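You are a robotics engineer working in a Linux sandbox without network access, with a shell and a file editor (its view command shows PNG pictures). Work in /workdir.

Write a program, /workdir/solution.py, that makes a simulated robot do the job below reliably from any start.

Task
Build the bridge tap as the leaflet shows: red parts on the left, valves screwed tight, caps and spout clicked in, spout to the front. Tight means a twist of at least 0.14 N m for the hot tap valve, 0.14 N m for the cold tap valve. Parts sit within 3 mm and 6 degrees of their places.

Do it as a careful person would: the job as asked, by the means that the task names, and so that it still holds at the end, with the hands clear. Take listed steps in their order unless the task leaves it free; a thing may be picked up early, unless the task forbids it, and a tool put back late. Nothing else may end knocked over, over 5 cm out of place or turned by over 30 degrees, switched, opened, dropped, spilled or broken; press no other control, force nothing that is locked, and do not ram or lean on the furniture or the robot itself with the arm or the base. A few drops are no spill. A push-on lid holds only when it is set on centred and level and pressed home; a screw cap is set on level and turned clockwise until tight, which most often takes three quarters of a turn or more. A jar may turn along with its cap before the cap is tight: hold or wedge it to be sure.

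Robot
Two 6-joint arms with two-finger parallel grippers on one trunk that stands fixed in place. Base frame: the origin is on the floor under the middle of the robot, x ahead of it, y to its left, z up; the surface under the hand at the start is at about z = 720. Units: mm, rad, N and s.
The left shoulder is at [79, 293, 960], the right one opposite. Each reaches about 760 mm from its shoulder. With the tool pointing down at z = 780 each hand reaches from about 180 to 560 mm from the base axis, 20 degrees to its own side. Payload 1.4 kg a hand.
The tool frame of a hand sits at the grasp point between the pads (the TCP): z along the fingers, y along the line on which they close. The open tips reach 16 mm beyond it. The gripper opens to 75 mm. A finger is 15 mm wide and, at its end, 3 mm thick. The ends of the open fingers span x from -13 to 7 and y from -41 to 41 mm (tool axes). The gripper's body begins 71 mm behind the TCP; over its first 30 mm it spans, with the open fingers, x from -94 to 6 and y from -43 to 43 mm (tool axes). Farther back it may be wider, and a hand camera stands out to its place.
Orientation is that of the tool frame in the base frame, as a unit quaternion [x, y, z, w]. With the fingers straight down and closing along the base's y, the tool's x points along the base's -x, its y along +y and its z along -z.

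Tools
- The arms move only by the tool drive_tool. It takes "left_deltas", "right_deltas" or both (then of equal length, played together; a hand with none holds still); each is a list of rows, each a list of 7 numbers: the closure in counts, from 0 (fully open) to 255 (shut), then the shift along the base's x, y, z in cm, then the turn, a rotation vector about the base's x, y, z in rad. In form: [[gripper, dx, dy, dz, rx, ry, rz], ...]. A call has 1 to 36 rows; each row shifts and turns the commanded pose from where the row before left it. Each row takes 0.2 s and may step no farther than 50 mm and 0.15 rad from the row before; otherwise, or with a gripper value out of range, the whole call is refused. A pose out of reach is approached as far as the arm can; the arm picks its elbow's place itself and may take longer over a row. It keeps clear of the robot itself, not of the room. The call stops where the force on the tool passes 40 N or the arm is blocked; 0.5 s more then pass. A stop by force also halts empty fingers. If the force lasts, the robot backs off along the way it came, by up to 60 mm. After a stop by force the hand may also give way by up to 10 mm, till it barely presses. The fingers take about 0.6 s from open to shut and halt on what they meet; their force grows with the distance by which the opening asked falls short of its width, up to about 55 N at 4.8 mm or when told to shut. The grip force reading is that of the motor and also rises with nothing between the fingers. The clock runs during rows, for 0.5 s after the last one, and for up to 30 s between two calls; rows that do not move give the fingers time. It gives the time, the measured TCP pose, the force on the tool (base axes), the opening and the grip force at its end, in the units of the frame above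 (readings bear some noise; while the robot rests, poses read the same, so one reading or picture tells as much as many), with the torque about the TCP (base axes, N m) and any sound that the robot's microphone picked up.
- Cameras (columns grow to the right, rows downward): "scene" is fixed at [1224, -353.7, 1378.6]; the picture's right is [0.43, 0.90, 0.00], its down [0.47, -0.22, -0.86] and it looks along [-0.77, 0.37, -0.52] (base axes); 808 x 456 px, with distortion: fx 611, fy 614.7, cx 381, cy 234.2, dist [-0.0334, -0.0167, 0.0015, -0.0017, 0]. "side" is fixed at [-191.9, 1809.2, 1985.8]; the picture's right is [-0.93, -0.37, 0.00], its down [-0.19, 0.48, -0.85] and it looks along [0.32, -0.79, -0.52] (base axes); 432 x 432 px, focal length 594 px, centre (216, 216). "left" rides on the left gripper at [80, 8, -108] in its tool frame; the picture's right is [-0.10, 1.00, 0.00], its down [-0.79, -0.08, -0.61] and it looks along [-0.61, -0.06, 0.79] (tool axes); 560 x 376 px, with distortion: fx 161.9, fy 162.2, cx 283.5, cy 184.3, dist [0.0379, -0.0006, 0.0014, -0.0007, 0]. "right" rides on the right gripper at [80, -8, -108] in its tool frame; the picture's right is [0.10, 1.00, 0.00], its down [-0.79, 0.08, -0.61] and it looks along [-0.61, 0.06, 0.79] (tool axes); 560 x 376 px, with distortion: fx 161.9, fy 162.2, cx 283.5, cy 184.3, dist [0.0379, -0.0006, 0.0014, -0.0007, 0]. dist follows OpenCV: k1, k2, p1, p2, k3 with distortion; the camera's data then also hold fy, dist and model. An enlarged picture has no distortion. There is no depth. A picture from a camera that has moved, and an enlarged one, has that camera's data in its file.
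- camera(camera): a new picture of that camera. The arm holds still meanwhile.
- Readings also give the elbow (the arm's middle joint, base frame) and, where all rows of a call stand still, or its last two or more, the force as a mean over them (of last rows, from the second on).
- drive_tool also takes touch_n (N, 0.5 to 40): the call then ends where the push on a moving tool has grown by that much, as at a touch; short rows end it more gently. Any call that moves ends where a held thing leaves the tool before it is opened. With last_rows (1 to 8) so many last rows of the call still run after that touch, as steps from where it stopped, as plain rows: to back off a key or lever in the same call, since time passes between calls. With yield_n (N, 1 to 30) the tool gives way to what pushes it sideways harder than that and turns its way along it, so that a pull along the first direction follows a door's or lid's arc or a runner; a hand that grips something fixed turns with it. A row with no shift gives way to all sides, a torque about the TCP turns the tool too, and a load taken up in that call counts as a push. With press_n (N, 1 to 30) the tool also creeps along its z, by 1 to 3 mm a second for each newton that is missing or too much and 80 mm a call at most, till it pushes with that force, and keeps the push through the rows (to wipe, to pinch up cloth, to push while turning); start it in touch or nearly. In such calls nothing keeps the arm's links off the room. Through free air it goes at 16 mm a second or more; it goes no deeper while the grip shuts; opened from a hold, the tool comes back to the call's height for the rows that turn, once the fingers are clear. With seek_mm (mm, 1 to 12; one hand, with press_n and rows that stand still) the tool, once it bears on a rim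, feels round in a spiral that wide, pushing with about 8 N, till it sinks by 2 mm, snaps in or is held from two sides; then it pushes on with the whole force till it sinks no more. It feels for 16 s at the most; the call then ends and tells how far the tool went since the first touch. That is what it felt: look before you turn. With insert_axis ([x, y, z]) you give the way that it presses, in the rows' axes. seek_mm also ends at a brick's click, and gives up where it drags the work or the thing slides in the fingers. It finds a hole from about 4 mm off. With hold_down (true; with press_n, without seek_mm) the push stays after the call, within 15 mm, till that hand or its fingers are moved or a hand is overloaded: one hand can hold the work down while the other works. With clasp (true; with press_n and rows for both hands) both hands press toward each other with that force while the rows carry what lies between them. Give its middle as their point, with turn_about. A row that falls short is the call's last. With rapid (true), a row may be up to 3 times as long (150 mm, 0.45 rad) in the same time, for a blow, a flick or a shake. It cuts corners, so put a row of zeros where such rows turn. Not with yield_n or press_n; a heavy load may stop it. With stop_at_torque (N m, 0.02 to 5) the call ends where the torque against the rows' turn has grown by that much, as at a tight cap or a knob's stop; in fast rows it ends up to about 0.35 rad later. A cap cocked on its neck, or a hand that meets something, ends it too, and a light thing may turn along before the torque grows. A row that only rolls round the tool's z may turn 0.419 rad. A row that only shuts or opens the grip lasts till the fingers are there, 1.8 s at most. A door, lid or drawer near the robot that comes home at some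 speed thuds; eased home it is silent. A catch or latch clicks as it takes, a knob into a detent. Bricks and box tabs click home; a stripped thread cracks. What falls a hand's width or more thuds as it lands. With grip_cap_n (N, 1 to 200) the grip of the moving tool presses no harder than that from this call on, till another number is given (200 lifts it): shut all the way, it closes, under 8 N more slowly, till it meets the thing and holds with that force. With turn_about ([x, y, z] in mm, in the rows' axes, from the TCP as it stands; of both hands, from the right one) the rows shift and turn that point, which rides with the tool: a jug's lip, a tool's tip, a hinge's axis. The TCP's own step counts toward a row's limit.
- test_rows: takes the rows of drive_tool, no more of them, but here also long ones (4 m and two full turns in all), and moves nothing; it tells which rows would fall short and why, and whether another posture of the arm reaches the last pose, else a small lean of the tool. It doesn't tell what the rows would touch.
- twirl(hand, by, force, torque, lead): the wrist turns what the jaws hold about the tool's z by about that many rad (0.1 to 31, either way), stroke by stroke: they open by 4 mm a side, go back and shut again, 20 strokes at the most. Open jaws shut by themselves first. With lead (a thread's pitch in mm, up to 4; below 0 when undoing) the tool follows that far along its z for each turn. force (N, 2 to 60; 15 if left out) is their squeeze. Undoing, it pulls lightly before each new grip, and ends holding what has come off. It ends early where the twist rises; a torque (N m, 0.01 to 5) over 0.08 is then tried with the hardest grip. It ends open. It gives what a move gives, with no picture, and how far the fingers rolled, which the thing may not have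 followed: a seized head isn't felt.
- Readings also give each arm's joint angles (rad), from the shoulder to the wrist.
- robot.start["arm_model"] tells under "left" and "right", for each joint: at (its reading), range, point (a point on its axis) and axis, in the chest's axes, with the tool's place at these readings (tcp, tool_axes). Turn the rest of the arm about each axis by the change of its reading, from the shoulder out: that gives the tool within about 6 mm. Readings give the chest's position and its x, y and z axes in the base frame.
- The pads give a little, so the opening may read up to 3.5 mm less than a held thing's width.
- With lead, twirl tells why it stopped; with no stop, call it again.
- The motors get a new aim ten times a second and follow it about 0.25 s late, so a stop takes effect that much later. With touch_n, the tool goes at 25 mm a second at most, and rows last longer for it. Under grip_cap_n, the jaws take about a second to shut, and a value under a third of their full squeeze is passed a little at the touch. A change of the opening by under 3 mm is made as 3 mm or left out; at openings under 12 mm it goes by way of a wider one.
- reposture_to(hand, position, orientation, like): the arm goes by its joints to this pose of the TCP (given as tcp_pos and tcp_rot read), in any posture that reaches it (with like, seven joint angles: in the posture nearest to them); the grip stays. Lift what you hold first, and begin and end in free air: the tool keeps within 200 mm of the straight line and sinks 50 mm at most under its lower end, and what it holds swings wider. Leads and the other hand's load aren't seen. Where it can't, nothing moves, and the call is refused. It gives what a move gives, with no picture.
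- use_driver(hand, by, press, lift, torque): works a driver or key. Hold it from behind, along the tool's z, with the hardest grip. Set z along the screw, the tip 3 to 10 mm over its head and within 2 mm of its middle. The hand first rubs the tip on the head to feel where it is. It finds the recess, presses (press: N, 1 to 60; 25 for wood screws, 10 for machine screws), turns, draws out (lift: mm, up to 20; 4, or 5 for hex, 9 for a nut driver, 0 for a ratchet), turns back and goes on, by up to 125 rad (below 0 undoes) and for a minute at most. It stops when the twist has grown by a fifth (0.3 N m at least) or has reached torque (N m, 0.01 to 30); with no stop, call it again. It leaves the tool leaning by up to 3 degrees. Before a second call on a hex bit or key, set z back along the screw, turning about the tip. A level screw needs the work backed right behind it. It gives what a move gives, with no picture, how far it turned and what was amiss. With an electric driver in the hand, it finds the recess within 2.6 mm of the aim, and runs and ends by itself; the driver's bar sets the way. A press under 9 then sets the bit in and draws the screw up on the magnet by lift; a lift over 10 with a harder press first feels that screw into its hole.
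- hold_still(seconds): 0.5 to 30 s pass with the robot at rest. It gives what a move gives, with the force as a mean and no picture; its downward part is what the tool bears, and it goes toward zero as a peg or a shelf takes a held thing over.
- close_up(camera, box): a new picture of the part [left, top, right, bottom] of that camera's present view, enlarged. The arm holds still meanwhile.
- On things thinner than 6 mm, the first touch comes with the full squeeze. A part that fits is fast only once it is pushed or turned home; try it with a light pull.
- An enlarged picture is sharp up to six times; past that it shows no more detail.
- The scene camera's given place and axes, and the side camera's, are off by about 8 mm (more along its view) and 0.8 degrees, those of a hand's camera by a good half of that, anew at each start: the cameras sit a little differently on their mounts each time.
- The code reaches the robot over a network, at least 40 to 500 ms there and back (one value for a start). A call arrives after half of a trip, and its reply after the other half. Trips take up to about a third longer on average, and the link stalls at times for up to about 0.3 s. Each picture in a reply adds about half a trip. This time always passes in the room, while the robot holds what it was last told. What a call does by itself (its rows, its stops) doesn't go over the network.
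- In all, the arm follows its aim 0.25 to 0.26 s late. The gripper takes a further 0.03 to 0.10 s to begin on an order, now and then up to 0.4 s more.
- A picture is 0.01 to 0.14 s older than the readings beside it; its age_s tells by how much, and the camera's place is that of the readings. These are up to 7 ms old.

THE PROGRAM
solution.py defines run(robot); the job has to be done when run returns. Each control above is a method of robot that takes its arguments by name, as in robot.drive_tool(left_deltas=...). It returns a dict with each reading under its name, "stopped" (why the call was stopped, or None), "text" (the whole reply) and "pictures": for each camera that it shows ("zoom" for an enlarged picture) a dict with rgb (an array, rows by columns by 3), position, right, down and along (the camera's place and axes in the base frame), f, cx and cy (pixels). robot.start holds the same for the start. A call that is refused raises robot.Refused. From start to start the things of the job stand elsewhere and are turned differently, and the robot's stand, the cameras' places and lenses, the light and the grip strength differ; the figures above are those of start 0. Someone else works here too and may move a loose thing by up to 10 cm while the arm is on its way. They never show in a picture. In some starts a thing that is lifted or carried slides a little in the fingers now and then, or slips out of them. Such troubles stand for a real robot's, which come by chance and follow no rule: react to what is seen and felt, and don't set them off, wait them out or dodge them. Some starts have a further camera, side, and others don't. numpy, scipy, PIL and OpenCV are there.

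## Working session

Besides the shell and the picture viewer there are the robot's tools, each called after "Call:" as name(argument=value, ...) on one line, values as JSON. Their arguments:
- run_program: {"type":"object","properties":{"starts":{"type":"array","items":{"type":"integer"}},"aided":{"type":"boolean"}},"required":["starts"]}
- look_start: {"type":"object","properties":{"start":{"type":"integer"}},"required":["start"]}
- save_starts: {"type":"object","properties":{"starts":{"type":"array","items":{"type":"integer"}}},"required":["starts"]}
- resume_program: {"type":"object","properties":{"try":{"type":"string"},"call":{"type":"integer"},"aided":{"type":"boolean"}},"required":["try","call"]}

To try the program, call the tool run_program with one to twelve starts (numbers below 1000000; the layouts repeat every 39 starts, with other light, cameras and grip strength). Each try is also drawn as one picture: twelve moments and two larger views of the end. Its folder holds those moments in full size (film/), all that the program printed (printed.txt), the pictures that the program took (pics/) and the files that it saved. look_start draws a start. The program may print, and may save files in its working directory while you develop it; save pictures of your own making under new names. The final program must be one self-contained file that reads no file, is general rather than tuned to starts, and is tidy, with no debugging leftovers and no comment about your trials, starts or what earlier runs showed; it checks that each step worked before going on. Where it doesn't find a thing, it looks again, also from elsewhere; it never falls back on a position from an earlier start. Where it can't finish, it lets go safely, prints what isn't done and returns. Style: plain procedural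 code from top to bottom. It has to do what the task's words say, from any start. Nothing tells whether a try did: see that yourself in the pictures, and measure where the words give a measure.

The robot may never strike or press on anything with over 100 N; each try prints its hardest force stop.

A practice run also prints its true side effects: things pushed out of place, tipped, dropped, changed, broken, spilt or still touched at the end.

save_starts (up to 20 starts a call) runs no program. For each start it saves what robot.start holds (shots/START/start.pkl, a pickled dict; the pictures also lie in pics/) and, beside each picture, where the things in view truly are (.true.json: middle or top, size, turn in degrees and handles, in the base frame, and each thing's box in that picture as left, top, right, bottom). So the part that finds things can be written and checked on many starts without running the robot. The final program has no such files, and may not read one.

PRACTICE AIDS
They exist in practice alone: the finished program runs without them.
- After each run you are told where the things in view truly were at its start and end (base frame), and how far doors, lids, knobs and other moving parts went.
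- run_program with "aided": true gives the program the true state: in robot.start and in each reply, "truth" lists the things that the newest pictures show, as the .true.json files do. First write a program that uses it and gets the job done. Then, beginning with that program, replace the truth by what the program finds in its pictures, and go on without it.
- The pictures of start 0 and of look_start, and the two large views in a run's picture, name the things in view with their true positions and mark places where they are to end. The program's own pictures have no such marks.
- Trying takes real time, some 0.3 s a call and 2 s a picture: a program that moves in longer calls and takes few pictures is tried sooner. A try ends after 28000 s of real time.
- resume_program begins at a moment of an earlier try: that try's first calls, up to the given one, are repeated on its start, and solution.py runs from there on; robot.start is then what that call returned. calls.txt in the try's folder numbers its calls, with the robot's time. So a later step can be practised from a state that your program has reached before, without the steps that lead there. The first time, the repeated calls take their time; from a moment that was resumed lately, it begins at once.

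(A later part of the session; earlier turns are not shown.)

```bash
cd /workdir/dev; cat p_math.py p_solid.py p_fit.py
```

```text
import itertools

import numpy as np
import cv2
from scipy.optimize import least_squares
from scipy.spatial import ConvexHull
from scipy.spatial.transform import Rotation

X, Y, Z = np.eye(3)


# ---------------------------------------------------------------- poses (4 x 4, mm)

def unit(v):
    return np.asarray(v, float) / (np.linalg.norm(v) + 1e-12)


def rot(vector):
    return cv2.Rodrigues(np.array(vector, float))[0]


def rotvec(R):
    return Rotation.from_matrix(R).as_rotvec()


def pose(p=(0, 0, 0), R=None):
    T = np.eye(4)
    T[:3, 3] = p
    if R is not None:
        T[:3, :3] = R
    return T


def inv(T):
    return pose(-T[:3, :3].T @ T[:3, 3], T[:3, :3].T)


def apply(T, points):
    points = np.asarray(points, float)
    if T.ndim == 3:
        return points @ T[:, :3, :3].transpose(0, 2, 1) + (T[:, :3, 3] if points.ndim == 1 else T[:, None, :3, 3])
    return points @ T[:3, :3].T + T[:3, 3]


def shifted(T, by):
    return pose(by) @ T


def turned(T, vector, about):
    R = rot(vector)
    return pose(about - R @ about, R) @ T


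def swing(a, b):
    """The smallest rotation vector that takes direction a to direction b."""
    a, b = unit(a), unit(b)
    c = np.cross(a, b)
    if np.linalg.norm(c) < 1e-9:
        return np.zeros(3) if a @ b > 0 else np.pi * unit(np.cross(a, Y if abs(a[0]) > .9 else X))
    return unit(c) * np.arctan2(np.linalg.norm(c), a @ b)


def wrap(angle, period=2 * np.pi):
    return (angle + period / 2) % period - period / 2


def heading(v):
    return np.arctan2(v[1], v[0])


def lean(T):
    return np.arccos(np.clip(T[2, 2], -1, 1))


def spin(angle):
    return pose(R=rot(Z * angle))


def between(A, B, share):
    return pose(A[:3, 3] + share * (B - A)[:3, 3], rot(share * rotvec(B[:3, :3] @ A[:3, :3].T)) @ A[:3, :3])


def tool_pose(p, azimuth, pitch):
    """The tool at p, leaning from straight down by pitch toward the azimuth."""
    return pose(p, rot(Z * azimuth) @ rot(-Y * pitch) @ np.diag([-1., 1, -1]))
from hooks import log, show, mark  # dev
from p_math import *

# ---------------------------------------------------------------- solids and their outlines

def lathe(profile, origin=(0, 0, 0), axis=Z, seen=True):
    """A turned solid. The profile runs anticlockwise through (radius, height, is the corner a visible line)."""
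    a = np.array(profile, float)
    d = np.diff(a[:, :2], axis=0)
    length = np.linalg.norm(d, axis=1)
    along = d / length[:, None]
    normal = np.c_[along[:, 1], -along[:, 0]]
    T = pose(origin, rot(swing(Z, axis)))
    mid = (a[:, 1].max() + a[:, 1].min()) / 2
    return dict(T=T, rz=a[:, :2], line=a[:, 2] > 0, along=along, normal=normal, length=length, seen=seen,
                level=(normal * a[:-1, :2]).sum(1), middle=apply(T, [0, 0, mid]),
                reach=np.hypot(a[:, 0], a[:, 1] - mid).max())


def hull(points, seen=True, lined=True):
    """The convex solid round these points. Without lined, only its silhouette shows."""
    points = np.array(points, float)
    h = ConvexHull(points)
    face, corner = np.nonzero(h.neighbors > np.arange(len(h.neighbors))[:, None])
    other = h.neighbors[face, corner]
    bent = (h.equations[face, :3] * h.equations[other, :3]).sum(1) < .9999
    face, corner, other = face[bent], corner[bent], other[bent]
    middle = points.mean(0)
    return dict(T=np.eye(4), normal=h.equations[:, :3], level=-h.equations[:, 3], seen=seen, lined=lined,
                start=points[h.simplices[face, (corner + 1) % 3]], end=points[h.simplices[face, (corner + 2) % 3]],
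                faces=np.c_[face, other], middle=middle, reach=np.linalg.norm(points - middle, axis=1).max())


def box(x0, x1, y0, y1, z0, z1, seen=True):
    return hull([(x, y, z) for x in (x0, x1) for y in (y0, y1) for z in (z0, z1)], seen)


def moved(solids, T, seen=True):
    return [dict(s, T=T @ s['T'], middle=apply(T, s['middle']), seen=seen and s['seen']) for s in solids]


def spread(lengths, step):
    """For pieces of these lengths: the piece and the fraction along it of evenly spaced samples."""
    count = np.maximum(1, np.round(lengths / step)).astype(int)
    piece = np.repeat(np.arange(len(count)), count)
    return piece, (np.arange(len(piece)) - (np.cumsum(count) - count)[piece] + .5) / count[piece]


def solid_outline(s, eye, step):
    """Points, tangents and outward directions of the lines that one solid shows to an eye (its own frame)."""
    if 'rz' not in s:
        facing = (s['normal'] @ eye > s['level'])[s['faces']].sum(1)
        shown = facing > 0 if s['lined'] else facing == 1
        start, run = s['start'][shown], (s['end'] - s['start'])[shown]
        length = np.linalg.norm(run, axis=1)
        i, t = spread(length, step)
        return start[i] + t[:, None] * run[i], (run / length[:, None])[i], s['normal'][s['faces'][shown]].sum(1)[i]
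    rz, normal = s['rz'], s['normal']
    away, bearing = np.hypot(eye[0], eye[1]), heading(eye)
    i, t = spread(2 * np.pi * rz[:, 0], step)
    angle = 2 * np.pi * t
    before, after = np.maximum(i - 1, 0), np.minimum(i, len(normal) - 1)
    if np.allclose(rz[0], rz[-1]):
        before = (i - 1) % len(normal)
    front = [normal[k, 0] * away * np.cos(angle) + normal[k, 1] * eye[2] > s['level'][k] for k in (before, after)]
    keep = ((front[0] != front[1]) | (s['line'][i] & front[0])) & (rz[i, 0] > 1) & (i < len(rz) - 1)
    rings = np.c_[rz[i], angle, np.zeros((len(i), 2)), np.ones(len(i)), normal[before] + normal[after]][keep]
    with np.errstate(divide='ignore', invalid='ignore'):
        graze = (s['level'] - normal[:, 1] * eye[2]) / (normal[:, 0] * away)
    k = np.flatnonzero((np.abs(graze) < 1) & (normal[:, 0] > 0) & (s['length'] > .4 * step))
    i, t = spread(s['length'][k], step)
    k = k[i]
    flank = np.c_[rz[k] + s['along'][k] * (t * s['length'][k])[:, None], np.arccos(graze[k]), s['along'][k],
                  np.zeros(len(k)), normal[k]]
    r, z, angle, dr, dz, around, nr, nz = np.r_[rings, flank, flank * [1, 1, -1, 1, 1, 1, 1, 1]].T
    c, n = np.cos(angle + bearing), np.sin(angle + bearing)
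    return np.c_[r * c, r * n, z], np.c_[dr * c - around * n, dr * n + around * c, dz], np.c_[nr * c, nr * n, nz]


def hidden(solids, points, eye):
    """Which points have one of the solids between them and the eye."""
    out = np.zeros(len(points), bool)
    rays = eye - points
    span = np.linalg.norm(rays, axis=1)
    rays = rays / span[:, None]
    for s in solids:
        to = s['middle'] - points
        ahead = np.clip((to * rays).sum(1), 0, span)
        k = np.flatnonzero(~out & (((to - ahead[:, None] * rays) ** 2).sum(1) < s['reach'] ** 2))
        if not len(k):
            continue
        p, d = apply(inv(s['T']), points[k]), rays[k] @ s['T'][:3, :3]
        with np.errstate(divide='ignore', invalid='ignore'):
            if 'rz' in s:
                nr, nz = s['normal'].T
                g, h = s['level'] - nz * p[:, 2:], -nz * d[:, 2:]
                a = nr ** 2 * (d[:, :2] ** 2).sum(1)[:, None] - h * h
                b = nr ** 2 * (p[:, :2] * d[:, :2]).sum(1)[:, None] - g * h
                c = nr ** 2 * (p[:, :2] ** 2).sum(1)[:, None] - g * g
                root = np.sqrt(b * b - a * c + 1e-9)
                for t in ((-b - root) / a, (-b + root) / a):
                    r = np.hypot(p[:, :1] + t * d[:, :1], p[:, 1:2] + t * d[:, 1:2]) - s['rz'][:-1, 0]
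                    z = p[:, 2:] + t * d[:, 2:] - s['rz'][:-1, 1]
                    on = r * s['along'][:, 0] + z * s['along'][:, 1]
                    hit = (t > 0) & (t < span[k, None]) & (on >= 0) & (on <= s['length']) & (abs(r * nr + z * nz) < .05)
                    out[k] |= hit.any(1)
            else:
                rate = d @ s['normal'].T
                t = (s['level'] - p @ s['normal'].T) / (rate + 1e-12)
                enter, leave = np.where(rate < 0, t, 0).max(1), np.where(rate >= 0, t, 1e9).min(1)
                out[k] |= (enter < leave) & (enter < span[k])
    return out


def outline(solids, T, view, screens=(), gap=6):
    """The visible lines of a thing at pose T, about gap pixels apart: points and tangents in the thing's frame."""
    eye = apply(inv(T), view['T'][:3, 3])
    found = []
    for s in solids:
        if s['seen']:
            step = gap * max(np.linalg.norm(s['middle'] - eye), 90) / view['f']
            p, t, n = solid_outline(s, apply(inv(s['T']), eye), step)
            found.append(np.c_[apply(s['T'], p), t @ s['T'][:3, :3].T, n @ s['T'][:3, :3].T])
    found = np.concatenate(found)
    found = found[in_view(view, apply(T, found[:, :3]), 3)]
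    lifted = found[:, :3] + .25 * found[:, 6:]
    found = found[~hidden(list(solids) + moved(screens, inv(T)), lifted, eye)]
    return found[:, :3], found[:, 3:6]


def project(view, points):
    c = apply(inv(view['T']), points)
    return c[..., :2] / np.maximum(c[..., 2:], 1) * view['f'] + view['c'], c[..., 2]


def in_view(view, points, margin=0):
    uv, depth = project(view, points)
    return (depth > 20) & (uv >= margin).all(-1) & (uv <= np.array(view['rgb'].shape[1::-1]) - 1 - margin).all(-1)


def distance(solids, points, far=40):
    """How far points are from the nearest of the solids (below 0 inside one), up to far."""
    flat = points.reshape(-1, 3)
    out = np.full(len(flat), float(far))
    low, high = flat.min(0), flat.max(0)
    for s in solids:
        span = s['reach'] + far
        if (s['middle'] < low - span).any() or (s['middle'] > high + span).any():
            continue
        k = np.flatnonzero(((flat - s['middle']) ** 2).sum(1) < span ** 2)
        p = apply(inv(s['T']), flat[k])
        if 'rz' in s:
            r, z = np.hypot(p[:, :1], p[:, 1:2]) - s['rz'][:-1, 0], p[:, 2:] - s['rz'][:-1, 1]
            on = r * s['along'][:, 0] + z * s['along'][:, 1]
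            off = r * s['normal'][:, 0] + z * s['normal'][:, 1]
            d = np.sqrt((off ** 2 + (on - np.clip(on, 0, s['length'])) ** 2).min(1))
            rise = s['along'][:, 1] * s['length']
            d[(((z >= 0) != (z >= rise)) & (off * rise < 0)).sum(1) % 2 == 1] *= -1
        else:
            d = (p @ s['normal'].T - s['level']).max(1)
        out[k] = np.minimum(out[k], d)
    return out.reshape(points.shape[:-1])


def skin(solids, step):
    """Points about a step apart over the solids: on the edges of flat-sided ones, all round turned ones."""
    found = []
    for s in solids:
        if 'rz' in s:
            i, t = spread(s['length'], step)
            ring = np.r_[s['rz'][i] + s['along'][i] * (t * s['length'][i])[:, None], s['rz'][s['line']]]
            i, t = spread(2 * np.pi * ring[:, 0], step)
            p = np.c_[ring[i, 0] * np.cos(2 * np.pi * t), ring[i, 0] * np.sin(2 * np.pi * t), ring[i, 1]]
        else:
            run = s['end'] - s['start']
            i, t = spread(np.linalg.norm(run, axis=1), step)
            p = np.r_[s['start'], s['end'], s['start'][i] + t[:, None] * run[i]]
        found.append(apply(s['T'], p))
    found = np.concatenate(found)
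    return found[np.unique(np.round(found / (.6 * step)), axis=0, return_index=True)[1]]
from p_solid import *

# ---------------------------------------------------------------- fitting outlines to pictures

def make_view(picture):
    """A picture without distortion, with its camera pose and its maps of colour edges."""
    axes = np.array([picture['right'], picture['down'], picture['along']], float).T
    u, _, v = np.linalg.svd(axes)
    rgb = np.asarray(picture['rgb'], np.float32)
    tone = np.sqrt(cv2.GaussianBlur(rgb, (0, 0), .9) + 8) * 16
    r, g, b = cv2.split(tone)
    layers = cv2.merge([(r + g + b) * .25, (r + g) * .6 - b * 1.2, (r - g) * 1.1])
    dx, dy = cv2.Sobel(layers, -1, 1, 0, scale=.125), cv2.Sobel(layers, -1, 0, 1, scale=.125)
    xx, yy, xy = (dx * dx).sum(2), (dy * dy).sum(2), (dx * dy).sum(2)
    faint = max(1.0, 5 * float(np.percentile(xx + yy, 30)))
    return dict(T=pose(picture['position'], u @ v), f=float(picture['f']), rgb=rgb,
                c=np.array([picture['cx'], picture['cy']], float) - .5,
                edges=cv2.merge([xx - yy, 2 * xy, xx + yy]) / faint)


def sample(image, uv):
    flat = np.ascontiguousarray(uv.reshape(len(uv), -1, 2), np.float32)
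    return cv2.remap(image, flat, None, cv2.INTER_LINEAR).reshape(uv.shape[:-1] + image.shape[2:])


def across(view, T, points, tangents):
    """Pixels of outline points, and the picture's directions across the outline there."""
    uv = project(view, apply(T, points))[0]
    d = project(view, apply(T, points + .1 * tangents))[0] - uv
    d /= np.linalg.norm(d, axis=1)[:, None] + 1e-9
    return uv, np.c_[-d[:, 1], d[:, 0]]


def edges_near(view, uv, normal, reach):
    """Offsets and weights of the like-directed edges on a short line across each outline point."""
    steps = np.arange(-reach - 1, reach + 2)
    e = sample(view['edges'], uv[:, None] + normal[:, None] * steps[:, None])
    aligned = e[..., 0] * (normal[:, :1] ** 2 - normal[:, 1:] ** 2) + e[..., 1] * 2 * normal[:, :1] * normal[:, 1:]
    size = np.sqrt(np.maximum(aligned + e[..., 2], 0) / 2)
    a, b, c = size[:, :-2], size[:, 1:-1], size[:, 2:]
    peak = (b >= a) & (b > c)
    weight = np.clip(aligned / (e[..., 2] + 2), 0, 1)[:, 1:-1] ** 3 * peak
    return steps[1:-1] + .5 * (a - c) / np.where(peak, a - 2 * b + c, -1) * peak, weight


def pixel_rates(view, T, points, normal, pivot):
    """How fast outline points cross the picture as the thing shifts, and turns about the pivot."""
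    world = apply(T, points)
    c = apply(inv(view['T']), world)
    g = np.c_[normal, -(normal * c[:, :2]).sum(1) / c[:, 2]] * (view['f'] / c[:, 2:]) @ view['T'][:3, :3].T
    return np.c_[g, np.cross(world - pivot, g)]


def fit(solids, T, views, doubt, pivot=None, screens=(), reach=8, prior=None):
    """Moves a thing from pose T till its outline lies on the edges of the views. doubt is the spread of the prior
    pose (three shifts, three turns about the pivot). Gives the pose, the share of outline found and the spread left."""
    prior = T if prior is None else prior
    local = np.zeros(3) if pivot is None else pivot
    stiffness = np.diag(1 / np.square(doubt))
    share, info = 0.0, stiffness
    for width in [w for w in (reach, reach / 2) if w > 3] + [3, 2]:
        pivot, rates, offsets, weights = apply(T, local), [], [], []
        for view in views:
            points, tangents = outline(solids, T, view, screens)
            if len(points) > 8:
                uv, normal = across(view, T, points, tangents)
                offset, weight = edges_near(view, uv, normal, int(1.5 * width) + 1)
                rates.append(pixel_rates(view, T, points, normal, pivot))
                offsets.append(offset)
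                weights.append(weight)
        if not rates:
            return T, 0.0, np.array(doubt, float)
        rates, offsets, weights = map(np.concatenate, (rates, offsets, weights))
        off = np.r_[pivot - apply(prior, local), rotvec(T[:3, :3] @ prior[:3, :3].T)]
        step = np.zeros(6)
        for sigma in width * np.array([.6, .5, .42, .36, .3, .3]):
            miss = offsets - (rates @ step)[:, None]
            belief = weights * np.exp(-.5 * (miss / sigma) ** 2)
            total = belief.sum(1)
            trust = total / (total + .15) / (3 * sigma ** 2)
            info = rates.T @ (rates * trust[:, None]) + stiffness
            pull = rates.T @ (trust * (belief * miss).sum(1) / (total + 1e-9)) - stiffness @ (off + step)
            step += np.linalg.solve(info, pull)
        share = float((weights * np.exp(-.5 * (offsets - (rates @ step)[:, None]) ** 2)).max(1).mean())
        T = shifted(turned(T, step[3:], pivot), step[:3])
    return T, share, np.sqrt(np.diag(np.linalg.inv(info)))


def coarse_map(view, blur):
    if ('coarse', blur) not in view:
        e = view['edges']
        soft = e[..., :2] / (e[..., 2:] + 6 + cv2.GaussianBlur(e[..., 2], (0, 0), 2.5)[..., None])
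        view['coarse', blur] = cv2.GaussianBlur(soft, (0, 0), blur * .7)
    return view['coarse', blur]


def slide(solids, T, view, radius, pivot, screens=(), blur=2, keep=1):
    """The best places for a thing when it is slid across the view by up to radius (mm): (score, pose) each."""
    points, tangents = outline(solids, T, view, screens)
    if len(points) < 12:
        return []
    some = np.linspace(0, len(points) - 1, min(len(points), 220)).astype(int)
    uv, n = across(view, T, points[some], tangents[some])
    scale = view['f'] / project(view, apply(T, pivot))[1]
    half = int(radius * scale / blur) + 1
    edge = half * blur
    field = coarse_map(view, blur)
    padded = cv2.copyMakeBorder(field, edge, edge + 1, edge, edge + 1, cv2.BORDER_CONSTANT)
    score = np.zeros((2 * half + 1, 2 * half + 1, 2), np.float32)
    wanted = np.c_[n[:, 0] ** 2 - n[:, 1] ** 2, 2 * n[:, 0] * n[:, 1]].astype(np.float32)
    for (u, v), w in zip(np.round(uv).astype(int), wanted):
        score += padded[v:v + 2 * edge + 1:blur, u:u + 2 * edge + 1:blur] * w
    score = score.sum(2) / len(uv)
    v, u = np.nonzero(score >= cv2.dilate(score, np.ones((5, 5), np.uint8)))
    best = np.argsort(-score[v, u])[:keep]
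    return [(float(score[v[k], u[k]]), shifted(T, view['T'][:3, :2] @ [u[k] - half, v[k] - half] * blur / scale))
            for k in best]
```

```bash
cd /workdir/dev; cat p_arm.py p_parts.py
```

```text
from p_fit import *

# ---------------------------------------------------------------- the arms

# Joints: yaw, shoulder, elbow, wrist pitch, wrist yaw, roll. At zero the upper arm stands up and the tool points down.
LINKS = np.array([[20, 0, 0], [0, 0, 264], [245, 0, 60], [0, 0, -74], [0, 0, 0], [-44, 0, -166.3]])
AXES = np.array([Z, Y, Y, Y, X, Z])
LOWEST = np.array([-2.58, -1.53, -1.53, -3.10, -1.53, -2.05])
HIGHEST = np.array([2.58, 2.05, 1.48, -.035, 1.53, 2.05])
ZERO = np.array([0, 0, 1, 1, 1, 0]) * np.pi / 2
SIGNS = dict(left=np.array([-1, 1, 1, 1, 1, 1]), right=np.array([1, 1, 1, 1, -1, -1]))
FRICTION = np.array([.008, .033, .014, .018, .014, .013])
STIFFNESS = np.array([80, 80, 80, 10, 10, 10]) * 1000.0
FLIP = np.diag([-1., 1, -1])

ARMS = {}
WORLD = {}


def forward(arm, q):
    """The tool's pose for these joints, and how its point and turn change with each."""
    R, p, points, axes = np.eye(3), arm['hub'], [], []
    for angle, axis, link in zip(q, AXES, LINKS):
        points.append(p)
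        axes.append(R @ axis)
        R = R @ rot(axis * angle)
        p = p + R @ link
    return pose(p, R @ FLIP), np.c_[np.cross(axes, p - np.array(points)), axes].T


def inverse(arm, T):
    """The joints for one pose or many; not a number where the arm is too short."""
    R = T[..., :3, :3] @ FLIP
    w = T[..., :3, 3] - R @ LINKS[5] - arm['hub']
    yaw = np.arctan2(w[..., 1], w[..., 0])
    c, s = np.cos(yaw)[..., None], np.sin(yaw)[..., None]
    ahead, aside = c * R[..., 0, :] + s * R[..., 1, :], c * R[..., 1, :] - s * R[..., 0, :]
    pitch = wrap(np.arctan2(ahead[..., 2], R[..., 2, 2]) + 1) - 1
    r = np.hypot(w[..., 0], w[..., 1]) - LINKS[0, 0] - LINKS[3, 2] * np.sin(pitch)
    z = w[..., 2] - LINKS[3, 2] * np.cos(pitch)
    upper, fore = LINKS[1, 2], np.linalg.norm(LINKS[2])
    with np.errstate(invalid='ignore'):
        bend = np.arccos((r * r + z * z - upper ** 2 - fore ** 2) / (2 * upper * fore))
    shoulder = np.arctan2(r, z) - np.arctan2(fore * np.sin(bend), upper + fore * np.cos(bend))
    elbow = bend - np.arctan2(LINKS[2, 0], LINKS[2, 2])
    return np.stack([yaw, shoulder, elbow, pitch - shoulder - elbow, -np.arcsin(np.clip(aside[..., 2], -1, 1)),
                     np.arctan2(aside[..., 0], aside[..., 1])], -1)


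def take_readings(reply):
    for hand, arm in ARMS.items():
        q = (np.array(reply[hand + '_joint angles'])[[0, 1, 3, 4, 5, 6]] - ZERO) * SIGNS[hand]
        T, J = forward(arm, q)
        arm['q'] = q + np.linalg.pinv(J[:3]) @ (reply[hand + '_tcp_pos'] - T[:3, 3])
        arm['gap'] = reply[hand + '_finger_gap']
        arm['force'] = np.r_[reply[hand + '_contact_force'], reply[hand + '_torque']]
    WORLD['reply'] = reply
    return reply


def set_up_arms(robot):
    WORLD['robot'] = robot
    chest = np.array(robot.start['chest position'], float)
    for hand, y in (('left', 300), ('right', -300)):
        ARMS[hand] = dict(hand=hand, hub=chest.round() + [60, y, 0], grip=0, slack=np.array([FRICTION, -FRICTION]))
        ARMS[hand]['slack'][:, 2] -= .008
    take_readings(robot.start)
    for arm in ARMS.values():
        arm['aim'] = forward(arm, arm['q'])[0]


def send(arm, aims, **options):
    """Plays commanded joint sets, one a row (more rows where a step is too long). Tells whether all were played."""
    rows, last = [], arm['aim']
    for q in aims:
        T = forward(arm, np.clip(q, LOWEST + .005, HIGHEST - .005))[0]
        shift, turn = T[:3, 3] - last[:3, 3], rotvec(T[:3, :3] @ last[:3, :3].T)
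        count = int(max(np.linalg.norm(shift) / 49, np.linalg.norm(turn) / .147)) + 1
        rows += [[arm['grip']] + (np.r_[shift / 10, turn] / count).tolist()] * count
        last = T
    arm['aim'] = last
    for part in np.array_split(rows, (len(rows) + 35) // 36):
        part = [[int(row[0])] + row[1:].tolist() for row in part]
        reply = take_readings(WORLD['robot'].drive_tool(**{arm['hand'] + '_deltas': part}, **options))
        if reply['stopped']:
            arm['aim'] = forward(arm, arm['q'])[0]
            return False
    return True


def follow(arm, path, learn=True):
    """Takes the joints through a path. Each command leads its joint by what friction holds it back."""
    side, last, aims = np.zeros(6), arm['q'], []
    middle, half = arm['slack'].mean(0), (arm['slack'][0] - arm['slack'][1]) / 2
    for q in path:
        side = np.clip(side + (q - last) / .0012, -1, 1)
        aims.append(q + middle + half * side)
        last = q
    done = send(arm, aims + aims[-1:] * 2 + [last + middle])
    if done and learn:
        miss = np.clip(last - arm['q'], -.012, .012) * .5
        arm['slack'] += miss * np.array([side > .99, side < -.99])
    return done


def eased(count):
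    t = np.arange(1, count + 1) / count
    return t * t * (3 - 2 * t)
from p_solid import *

# ---------------------------------------------------------------- the kit, each part upright on its own origin

TABLE, BOARD = -48, -30  # heights under the deck's top
PAD = np.array([0, 0, 9.])  # the point between the finger pads that grips


def make_deck():
    solids = [box(-54.3, 54.3, -139.3, 139.3, -29.3, -.4)]
    for y in (-90, 90):
        solids.append(lathe([(9.9, 0, 1), (9.9, 30.5, 0), (7, 34, 1), (5.4, 34, 1), (5.4, 10, 0), (0, 10, 0)], (0, y, 0)))
        solids.append(lathe([(6.4, -1, 0), (6.4, .1, 1), (0, .1, 0)], (-42, y, 0)))
    return solids


def make_body():
    pillar = [(10.9, 20, 0), (10.9, 0, 1), (16.7, 0, 1), (16.7, 4, 1), (15, 7.3, 0), (15, 25.4, 0), (17.5, 32, 0),
              (17.5, 48.4, 0), (16, 55, 0), (16, 56, 1), (16, 63, 1), (18, 65.7, 1), (18, 70, 1), (10.2, 70, 1),
              (10.2, 50, 0), (0, 50, 0)]
    boss = [(0, 26, 0), (12.5, 26, 0), (15.75, 32.2, 0), (15.75, 73.7, 0), (17.4, 75, 1), (17.4, 78, 1), (12.6, 78, 1),
            (12.6, 50, 0), (0, 50, 0)]
    return [lathe([(9.65, -75, 0), (9.65, 75, 0)], (0, 0, 40.2), Y), lathe(boss), lathe(pillar, 90 * Y), lathe(pillar, -90 * Y)]


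def make_valve():
    nut = [(13.34 * np.cos(a), 13.34 * np.sin(a), z) for a in np.arange(6) * np.pi / 3 for z in (0, 12)]
    return [hull(nut), lathe([(0, -20, 0), (8.5, -20, 1), (9.7, -18.5, 0), (9.7, 0, 0)]),
            lathe([(10.4, 12, 0), (10.4, 12.5, 1), (7.7, 12.5, 1), (7.7, 19.9, 1), (4.1, 19.9, 1), (4.1, 46.1, 0),
                   (3, 48, 1), (0, 48, 0)])]


def make_handle():
    spoke = [(3.9, 11.3, 0), (3.2, 19.9, 0)] + [(5.5 * np.cos(a), 25.5 + 5.5 * np.sin(a), 0) for a in (-.5, 0, .5, 1, 1.57)]
    hub = lathe([(4.6, 0, 1), (11.3, 0, 1), (11.3, 13.75, 1), (10, 16, 1), (4.6, 16, 1), (4.6, 0, 1)])
    return [hub] + [lathe(spoke, 8.15 * Z, way) for way in (X, Y, -X, -Y)]


def make_spout():
    stem = [(0, 0, 0), (9.3, 0, 1), (9.8, 2.9, 0), (9.8, 23.5, 1), (14, 23.5, 1), (14, 29.7, 0), (11, 37.7, 1),
            (9.7, 37.7, 1), (9.7, 143.5, 0)]
    outlet = [(0, 110.9, 0), (11.25, 110.9, 1), (11.25, 126.1, 1), (9.7, 128.4, 0), (9.7, 143.5, 0)]
    bend = [np.array([60 * np.cos(a) - 60, 0, 143.5 + 60 * np.sin(a)]) for a in np.linspace(0, np.pi, 13)]
    return [lathe(stem), lathe(outlet, -120 * X)] + [lathe([(9.7, 0, 0), (9.7, np.linalg.norm(b - a), 0)], a, b - a)
                                                     for a, b in zip(bend, bend[1:])]


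def make_kind(solids, order, entry, clear, grips, offset=0):
    """order: into how many like positions the part turns (0: round). entry, clear: at what height over its seat it
    first bears, and is free to move aside. grips: width, pad height, range of the tool's lean (degrees) and cost."""
    turns = [spin(a) for a in np.arange(order or 24) * 2 * np.pi / (order or 24)]
    sides = np.arange(24) * np.pi / 12 if order == 1 else [offset]
    holds = [(tool_pose(height * Z, side, np.radians(degrees)) @ pose(-PAD), width, cost)
             for width, height, first, last, cost in grips for degrees in np.arange(first, last + 1, 7.5) for side in sides]
    points = skin(solids, 9)
    return dict(solids=solids, order=order, entry=entry, clear=clear, turns=np.array(turns), skin=points,
                tip=points[:, 2].min() * Z, middle=(points.min(0) + points.max(0)) / 2, holds=np.array([h[0] for h in holds]),
                widths=np.array([h[1] for h in holds]), costs=np.array([h[2] for h in holds], float))


KINDS = dict(
    flange=make_kind([lathe([(10.9, 0, 1), (27, 0, 1), (27, 7.85, 1), (22, 10.1, 0), (16, 12, 0), (10.9, 12, 1),
                             (10.9, 0, 1)])], 0, 34, 34, [(54, 11.3, -45, 67.5, 0), (54, 1, 112.5, 225, 0)]),
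    body=make_kind(make_body(), 1, 22, 22, [(35, 63, -67.5, 157.5, 0)]),
    valve=make_kind(make_valve(), 6, 20, 20, [(23.1, 12, -45, 75, 0), (15.4, 23.5, -45, 75, 4), (8.2, 36, 0, 352.5, 8)]),
    shroud=make_kind([lathe([(14.2, 0, 1), (18.5, 0, 1), (18.5, 12.4, 0), (16.9, 17, 0), (12.2, 24, 1), (8.4, 24, 1),
                             (8.4, 14, 1), (14.2, 14, 1), (14.2, 0, 1)])], 0, 12, 48,
                     [(37, 11.8, -45, 67.5, 0), (37, 6, 75, 105, 0), (37, 3, 112.5, 225, 0), (37, 6, 232.5, 307.5, 0)]),
    handle=make_kind(make_handle(), 4, 24, 24, [(22.6, 16, -45, 67.5, 0), (22.6, .3, 112.5, 225, 0)], np.pi / 4),
    cap=make_kind([lathe([(0, 0, 0), (11, 0, 1), (11, 9.1, 0), (9.1, 10.3, 0), (8.8, 10.3, 1), (5.4, 11.6, 0),
                          (0, 12.2, 0)])], 0, 8, 8,
                  [(22, 11.3, -45, 67.5, 0), (22, 5, 75, 105, 0), (22, 1, 112.5, 225, 0), (22, 5, 232.5, 307.5, 0)]),
    bush=make_kind([lathe([(10.2, 0, 1), (11, 0, 1), (12.6, 1.5, 0), (12.6, 26, 1), (16, 26, 1), (16, 35, 1),
                           (10.2, 35, 1), (10.2, 0, 1)])], 0, 26, 26,
                   [(32, 37, -45, 67.5, 0), (32, 30.5, 75, 105, 0), (25.2, 10, 112.5, 225, 0), (32, 30.5, 232.5, 307.5, 0)]),
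    spout=make_kind(make_spout(), 1, 23.5, 23.5, [(19.4, 105, 45, 135, 0), (19.4, 105, 225, 315, 1)]))
DECK = make_deck()


def make_fingers(gap):
    solids = []
    for side in (1, -1):
        tip = [(6.1, 0, 16), (6.1, 2.8, 16), (6.5, 0, 15.6), (6.5, 2.8, 15.6), (-5.7, 0, 16), (-5.7, 2.8, 16)]
        knee = [(6.5, .7, -11.1), (6.5, 7.6, -11.1), (-29, .7, -11.1), (-29, 4.6, -11.1)]
        root = [(6.5, 2.3, -40), (6.5, 19.7, -40), (-53.7, 2.8, -40), (-53.7, 13.7, -40)]
        for corners in (tip + knee, knee + root):
            s = hull((np.array(corners) + Y * gap / 2) * [1, side, 1], lined=False)
            outer = (s['start'][:, 2] != s['end'][:, 2]) | (s['start'][:, 2] > 10)
            solids.append(dict(s, start=s['start'][outer], end=s['end'][outer], faces=s['faces'][outer]))
    return solids


def make_gripper(gap):
    solids = make_fingers(gap) + [box(-94, 6, -43, 43, -90, -71, False),
                                  lathe([(0, -195, 0), (30, -195, 0), (30, -90, 0), (0, -90, 0)], -44 * X, seen=False)]
    for side in (1, -1):
        corners = [(x, side * (gap / 2 + y), z) for y in (2, 25) for x, z in ((6.5, -40), (-54, -40), (6.5, -71), (-94, -71))]
        solids.append(hull(corners, False))
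    return solids


def make_feelers():
    """Points over the hand: place in the tool's frame, share of the opening that shifts it, room that it needs."""
    rows = []
    for side in (1, -1):
        for z, thick, room in ((15.6, 2.8, 1), (8, 4.2, 1.5), (0, 5.6, 2.5), (-11, 7.6, 3), (-25, 13.5, 4), (-40, 20, 5),
                               (-55, 25, 6), (-71, 25, 6)):
            far = -5.7 - .857 * (16 - z) if z > -50 else -94 + 1.2 * (z + 71)
            for x in np.linspace(6.2, far, 2 + int((6 - far) / 30)):
                rows += [(x, side * y, z, side / 2, room) for y in (0, thick)]
    rows += [(x, y, z, 0, 6) for x in (6, -44, -94) for y in (-43, -14, 14, 43) for z in (-71, -90)]
    rows += [(-44, 0, z, 0, 38) for z in (-120, -160, -195)] + [(x, 0, -120, 0, 12) for x in (5, 30, 55)]
    rows += [(88 - .61 * a + .79 * b, y, -118 + .79 * a + .61 * b, 0, 4)
             for a in (-12, 12) for b in (-12, 12) for y in (-20, -7, 7, 20)]
    return np.array(rows, float)


FEELERS = make_feelers()
```

```bash
cd /workdir/dev; cat p_see.py p_plan.py
```

```text
from p_arm import *
from p_parts import *

# ---------------------------------------------------------------- where the hands truly are

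POSTURE = np.array([0, .3, 0, -1, 0, 0])
ARM_DOUBT = np.r_[np.full(6, .03), np.full(6, .006), 6, 6, 6, .012, .012, .012, 2, 2, 2]


def set_up_cameras(robot):
    for hand, arm in ARMS.items():
        picture = robot.start['pictures'][hand]
        arm['optics'] = {key: picture[key] for key in ('f', 'fy', 'cx', 'cy', 'dist')}
        arm['size'] = np.array(picture['rgb'].shape[1::-1], float)
        arm['mount'] = inv(forward(arm, arm['q'])[0]) @ make_view(picture)['T']
        arm.update(lens=arm['mount'], errors=np.zeros(21), sightings=[], part=None)


def lens_on_wrist(arm, errors):
    return arm['mount'] @ pose(errors[12:15], rot(errors[15:18]))


def camera_pose(arm, q, errors):
    """errors: the joints' offsets and scales, the camera's shift and turn on its mount, the shift of the arm's foot."""
    T = forward(arm, q + errors[:6] + errors[6:12] * (q - POSTURE))[0]
    return shifted(T, errors[18:]) @ lens_on_wrist(arm, errors)


def tool(arm, q=None):
    return camera_pose(arm, arm['q'] if q is None else q, arm['errors']) @ inv(arm['lens'])


def joints(arm, T):
    """The joint readings at which the tool truly has the pose (or poses) T."""
    e = arm['errors']
    q = inverse(arm, pose(-e[18:]) @ T @ (arm['lens'] @ inv(lens_on_wrist(arm, e))))
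    return (q - e[:6] + e[6:12] * POSTURE) / (1 + e[6:12])


def calibrate():
    """Finds the errors of both arms, and the level deck's place, that best explain all sightings of the deck."""
    def deck(x):
        return pose(x[42:45], rot(Z * x[45]))

    def misses(x):
        found = []
        for arm, errors in zip(ARMS.values(), x[:42].reshape(2, 21)):
            found.append(errors / ARM_DOUBT)
            for q, seen in arm['sightings']:
                D = inv(deck(x)) @ camera_pose(arm, q, errors) @ seen
                found.append(np.r_[D[:3, 3] / .7, rotvec(D[:3, :3]) / .003])
        return np.concatenate(found)

    x = np.r_[ARMS['left']['errors'], ARMS['right']['errors'], WORLD['deck'][:3, 3], heading(WORLD['deck'][:3, 0])]
    scale = np.r_[ARM_DOUBT, ARM_DOUBT, 5, 5, 5, .01]
    for loss in ('linear', 'cauchy'):
        x = least_squares(misses, x, x_scale=scale, loss=loss, f_scale=2.5, max_nfev=6).x
    ARMS['left']['errors'], ARMS['right']['errors'], WORLD['deck'] = x[:21], x[21:42], deck(x)
    log('calibrated', [len(a['sightings']) for a in ARMS.values()], 'rms', np.sqrt(np.mean(misses(x) ** 2)), 'deck', x[42:])  # dev


# ---------------------------------------------------------------- pictures

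def pixels(arm, camera, points):
    c = apply(inv(camera), points)
    o = arm['optics']
    x = c[..., :2] / np.maximum(c[..., 2:], 20)
    r2 = np.minimum((x * x).sum(-1, keepdims=True), 6)
    return x * (1 + o['dist'][0] * r2 + o['dist'][1] * r2 * r2) * [o['f'], o['fy']] + [o['cx'], o['cy']]


def look(arm, points, margin=8):
    """An enlarged picture from the hand's camera that takes in these points, and margin (mm) round them."""
    camera = camera_pose(arm, arm['q'], arm['errors'])
    uv = np.clip(pixels(arm, camera, points), 0, arm['size'])
    extra = margin * arm['optics']['f'] / np.linalg.norm(np.mean(points, 0) - camera[:3, 3])
    size = arm['size'] * np.clip(((np.ptp(uv, axis=0) + 2 * extra) / arm['size']).max(), .17, 1)
    corner = np.clip((uv.min(0) + uv.max(0) - size) / 2, 0, arm['size'] - size)
    reply = WORLD['robot'].close_up(camera=arm['hand'], box=[int(v) for v in np.r_[corner, corner + size]])
    view = make_view(reply['pictures']['zoom'])
    view.update(T=camera, q=arm['q'], tool=tool(arm), hand=moved(make_gripper(arm['gap']), tool(arm), False))
    return view


def seek(solids, T, views, doubt, pivot, screens=(), radius=8, twists=()):
    """Fits a thing that is near pose T, also from other places across the first view and under the given twists."""
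    starts = [T]
    for twist in [np.zeros(3), *twists]:
        found = slide(solids, turned(T, twist, apply(T, pivot)), views[0], radius, pivot, screens, 3, 1 if len(twists) else 2)
        starts += [S for _, S in found]
    fits = [fit(solids, S, views, doubt, pivot, screens, 10) for S in starts]
    best = max(range(len(fits)), key=lambda k: fits[k][1] + .02 * (k == 0))
    return fits[best][:2]


def sight_fingers(arm):
    """Finds how the camera truly sits behind the open fingers."""
    fingers = make_fingers(arm['gap'])
    view = look(arm, apply(tool(arm), [(6, -46, 16), (6, 46, 16), (-15, -46, -15), (-15, 46, -15)]), 6)
    view['T'] = arm['mount']
    nearer = [shifted(np.eye(4), arm['mount'][:3, 2] * d) for d in (-8, 0, 8)]
    T, share = max((seek(fingers, S, [view], [8, 8, 8, .006, .002, .006], PAD, radius=18) for S in nearer), key=lambda f: f[1])
    show(view, [(fingers, T)], 'fingers %.2f %s' % (share, T[:3, 3].round(1)))  # dev
    if share > arm.get('lens_share', .4):
        arm['lens'], arm['lens_share'] = inv(T) @ arm['mount'], share
    return share > .62


def sight_deck(arm, radius):
    """One more sighting of the bare deck for the calibration."""
    D = WORLD['deck']
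    view = look(arm, apply(D, [(x, y, z) for x in (-55, 55) for y in (-140, 140) for z in (-30, 20)]), radius)
    twists = [view['T'][:3, 2] * a for a in (-.07, -.035, .035, .07)] if radius > 20 else []
    T, share = seek(DECK, D, [view], [12, 12, 12, .05, .05, .05], np.zeros(3), view['hand'], radius, twists)
    T, share, _ = fit(DECK, T, [view], [12, 12, 12, .05, .05, .05], screens=view['hand'])
    show(view, [(DECK, T)], 'deck %.2f %s' % (share, (T - D)[:3, 3].round(1)))  # dev
    if share > .45:
        arm['sightings'].append((view['q'], inv(view['T']) @ T))
    return share > .45
from p_see import *

# ---------------------------------------------------------------- room for the hand

SAFE_LOW = LOWEST + [.1, .1, .58, .1, .12, .12]
SAFE_HIGH = HIGHEST - [.1, .1, .1, .08, .12, .12]
FRAME = [box(-60, 130, -400, 400, 810, 885, False)] + [box(10, 115, y - 55, y + 55, 885, 1010, False) for y in (-300, 300)]
BENCH = [box(-900, 900, -1200, 1200, TABLE - 60, TABLE, False), box(-185, 145, -400, 400, TABLE - 20, BOARD, False),
         box(-66, 66, -151, 151, BOARD - 10, BOARD + 10, False),
         hull([(x + (z + 48) * .2, y, z) for x in (175, 400) for y in (-700, 700) for z in (-48, 260)], False)]


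def placed(part):
    return moved(part['kind']['solids'], part['T'])


def surroundings(*but):
    """All that a hand must keep off, but for the given parts and those that are held."""
    solids = FRAME + moved(BENCH + DECK, WORLD['deck']) + WORLD['rests']
    for part in WORLD['parts']:
        if part['T'] is not None and not any(part is other for other in but + tuple(a['part'] for a in ARMS.values())):
            solids = solids + placed(part)
    return solids


def feelers(gap):
    return FEELERS[:, :3] + np.outer(FEELERS[:, 3] * gap, Y)


def room(poses, gaps, solids):
    """For tool poses: how much more room than needed the finger tips have, and the rest of the hand."""
    spare = np.empty((len(poses), len(FEELERS)))
    for k in range(0, len(poses), 150):
        T = poses[k:k + 150]
        points = apply(T, FEELERS[:, :3]) + (FEELERS[:, 3] * gaps[k:k + 150, None])[..., None] * T[:, None, :3, 1]
        spare[k:k + 150] = distance(solids, points, 52) - FEELERS[:, 4]
    tips = FEELERS[:, 2] > -5
    return spare[:, tips].min(1), spare[:, ~tips].min(1)


def comfort(q):
    """How well the arm likes these joints: minus infinity near a limit or out of reach."""
    margin = np.minimum(q - SAFE_LOW, SAFE_HIGH - q)
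    score = -8 * np.maximum(0, .25 - margin).sum(-1) - 3 * q[..., 4] ** 2 - .5 * q[..., 5] ** 2
    return np.where((margin > 0).all(-1), score, -np.inf)


def opening(width):
    return np.minimum(width + 17, 75)


def back_off(T, name):
    """The way in which the hand leaves a part, and by which it comes."""
    return unit(-T[:3, 2] + .3 * Z) if name == 'spout' and abs(T[2, 2]) < .5 else Z


def rate_holds(part, T, rise, solids, allowed=None, hands=('left', 'right')):
    """Rates each way of holding a part at pose T, for a hand that also goes straight up from there by rise.
    Gives for each hand the score of each hold, and the tool's pose."""
    kind = part['kind']
    poses = (T @ kind['turns'])[None] @ kind['holds'][:, None]
    solids = solids + moved(kind['solids'], T)
    rated = {}
    for hand in hands:
        arm = ARMS[hand]
        score = np.minimum(comfort(joints(arm, poses)), comfort(joints(arm, shifted(poses, rise * Z)))) - kind['costs'][:, None]
        if allowed is not None:
            score[~np.isfinite(allowed[hand])] = -np.inf
        spare = np.full(score.shape, 10.)
        for height in (0, .3 * rise, rise):
            k = np.nonzero(np.isfinite(score))
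            if len(k[0]):
                tips, rest = room(shifted(poses[k], height * Z), opening(kind['widths'][k[0]]) + 3, solids)
                spare[k] = np.minimum(spare[k], rest)
                score[k] = np.where((tips > 0) & (rest > 0), score[k], -np.inf)
        k = np.nonzero(np.isfinite(score))
        if len(k[0]):
            eyes, aim = apply(shifted(poses[k], .8 * rise * Z), arm['lens'][:3, 3]), apply(poses[k], PAD)
            lines = eyes[:, None] + np.linspace(.1, .75, 8)[:, None] * (aim - eyes)[:, None]
            score[k] -= .5 * (10 - np.maximum(0, distance(solids[:-len(kind['solids'])], lines, 10).min(1)))
        score += 6 * np.sqrt(np.maximum(spare, 0) / 10)
        best = score.argmax(1)
        rated[hand] = score.max(1), poses[np.arange(len(best)), best]
    return {hand: r[0] for hand, r in rated.items()}, {hand: r[1] for hand, r in rated.items()}


def best_hold(first, second):
    """The hand and hold that do best at both ends of a move, with their score."""
    score, hand, k = max((s.max(), hand, int(s.argmax())) for hand, s in
                         ((hand, (first[hand] + second[hand]) / 4 + np.minimum(first[hand], second[hand]) / 2) for hand in first))
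    return score, hand, k


# ---------------------------------------------------------------- moves

JOINT_STEP = np.array([.05, .05, .06, .1, .12, .16])


def glide(arm, goal, pace=14, learn=True):
    """Takes the tool along a straight line, by pace (mm) a row on average."""
    start = tool(arm)
    length = np.linalg.norm((goal - start)[:3, 3]) + 200 * np.linalg.norm(rotvec(goal[:3, :3] @ start[:3, :3].T))
    path = joints(arm, np.array([between(start, goal, t) for t in eased(int(length / pace) + 2)]))
    return np.isfinite(path).all() and follow(arm, path, learn)


def steer(arm, goal, within=(1.2, 1.2, .025, .025), point=PAD, along=Z, tries=5):
    """Corrects the tool till a point of it is within bounds (sideways, height, tilt, turn), by as few joints as will
    do, the wrist first. Sideways is measured across the direction along."""
    weigh = np.diag(1 / np.array(within)[[0, 0, 1, 2, 2, 3]])
    weigh[:2, 2] = -along[:2] / along[2] / within[0]
    for attempt in range(tries + 1):
        T = tool(arm)
        miss = weigh @ np.r_[apply(goal, point) - apply(T, point), rotvec(goal[:3, :3] @ T[:3, :3].T)]
        if np.abs(np.r_[np.hypot(*miss[:2]), miss[2:]]).max() < 1 or attempt == tries:
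            log('steer', attempt, miss)  # dev
            return attempt < tries
        J = weigh @ rates(arm, point)
        for used in ([3, 4, 5], [0, 3, 4, 5], [1, 3, 4, 5], [0, 1, 3, 4, 5], [0, 1, 2, 3, 4, 5]):
            step = np.zeros(6)
            step[used] = np.linalg.solve(J[:, used].T @ J[:, used] + 100 * np.eye(len(used)), J[:, used].T @ miss)
            if np.abs(miss - J @ step).max() < .6:
                break
        follow(arm, [arm['q'] + step * t for t in eased(1 + int(np.abs(step).max() / .02))])


def rates(arm, point):
    """How a point of the tool, and its turn, change with each joint."""
    T = tool(arm)
    steps = [tool(arm, arm['q'] + step) for step in np.eye(6) * 1e-4]
    return np.array([np.r_[apply(S, point) - apply(T, point), rotvec(S[:3, :3] @ T[:3, :3].T)] for S in steps]).T * 1e4


def raised(arm, T, height):
    """Joints for a pose lifted to a height, drawn toward the arm as far as its reach asks."""
    inward = unit((arm['hub'] - T[:3, 3]) * [1, 1, 0])
    lift = max(0, height - T[2, 3])
    for share, pull in [(1, d) for d in range(0, 121, 15)] + [(.6, 0), (.6, 30), (.3, 0), (.3, 15)]:
        q = joints(arm, shifted(T, share * lift * Z + pull * inward))
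        if ((q > LOWEST + [.05, .05, .45, .05, .05, .05]) & (q < HIGHEST - .05)).all():
            return q
    return joints(arm, T)


def route(stations):
    """Rows of joints that run through these stations without a halt, slowly at both ends."""
    stations = np.array(stations)
    marks = np.r_[0, np.cumsum((np.abs(np.diff(stations, axis=0)) / JOINT_STEP).max(1) + 1e-6)]
    at = eased(int(marks[-1] * 1.15) + 3) * marks[-1]
    return np.array([np.interp(at, marks, column) for column in stations.T]).T


def travel(arm, goal):
    """Takes the hand, and what it holds, to a pose by the lowest way that keeps well clear of everything."""
    start, end = tool(arm), joints(arm, goal)
    other = ARMS['left' if arm['hand'] == 'right' else 'right']
    solids = surroundings() + moved(make_gripper(other['gap']), tool(other))
    points, needs = feelers(arm['gap']), FEELERS[:, 4]
    if arm['part']:
        carried = apply(arm['held'], arm['part']['kind']['skin'])
        points, needs = np.r_[points, carried], np.r_[needs, np.ones(len(carried))]
    best = None
    for height in WORLD['deck'][2, 3] + np.array([0, 60, 100, 140, 180, 230, 290, 360]):
        path = route([arm['q'], raised(arm, start, height), raised(arm, goal, height), end])
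        poses = np.array([tool(arm, q) for pair in zip((np.r_[[arm['q']], path[:-1]] + path) / 2, path) for q in pair])
        spare = (distance(solids, apply(poses, points), 65) - needs).min(1)
        away = [np.linalg.norm((poses - T)[:, :2, 3], axis=1) for T in (start, goal)]
        wanted = np.minimum(22, np.minimum(min(spare[0], 22) - 2 + away[0] * .4, min(spare[-1], 22) - 2 + away[1] * .4))
        if best is None or (spare - wanted).min() > best[0] + 1:
            best = (spare - wanted).min(), path
        if best[0] >= 0:
            break
    log('travel', arm['hand'], goal[:3, 3], 'rows', len(best[1]), 'spare', best[0])  # dev
    return follow(arm, best[1])


def park(arm):
    side = np.sign(arm['hub'][1])
    goal = tool_pose([270, side * 470, WORLD['deck'][2, 3] + 220], side * .65, .25)
    if np.linalg.norm((tool(arm) - goal)[:3, 3]) > 40:
        travel(arm, goal)


def take_turn(hand):
    """Gives the arm that is to work next, with the other out of its way."""
    park(ARMS['left' if hand == 'right' else 'right'])
    return ARMS[hand]


def set_gap(arm, gap):
    """Opens the fingers to a gap; 0 shuts them with all their force."""
    arm['grip'] = int(np.clip(255 * (1 - gap / 75), 0, 255))
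    send(arm, [arm['q'] + arm['slack'].mean(0)] * 2)
```

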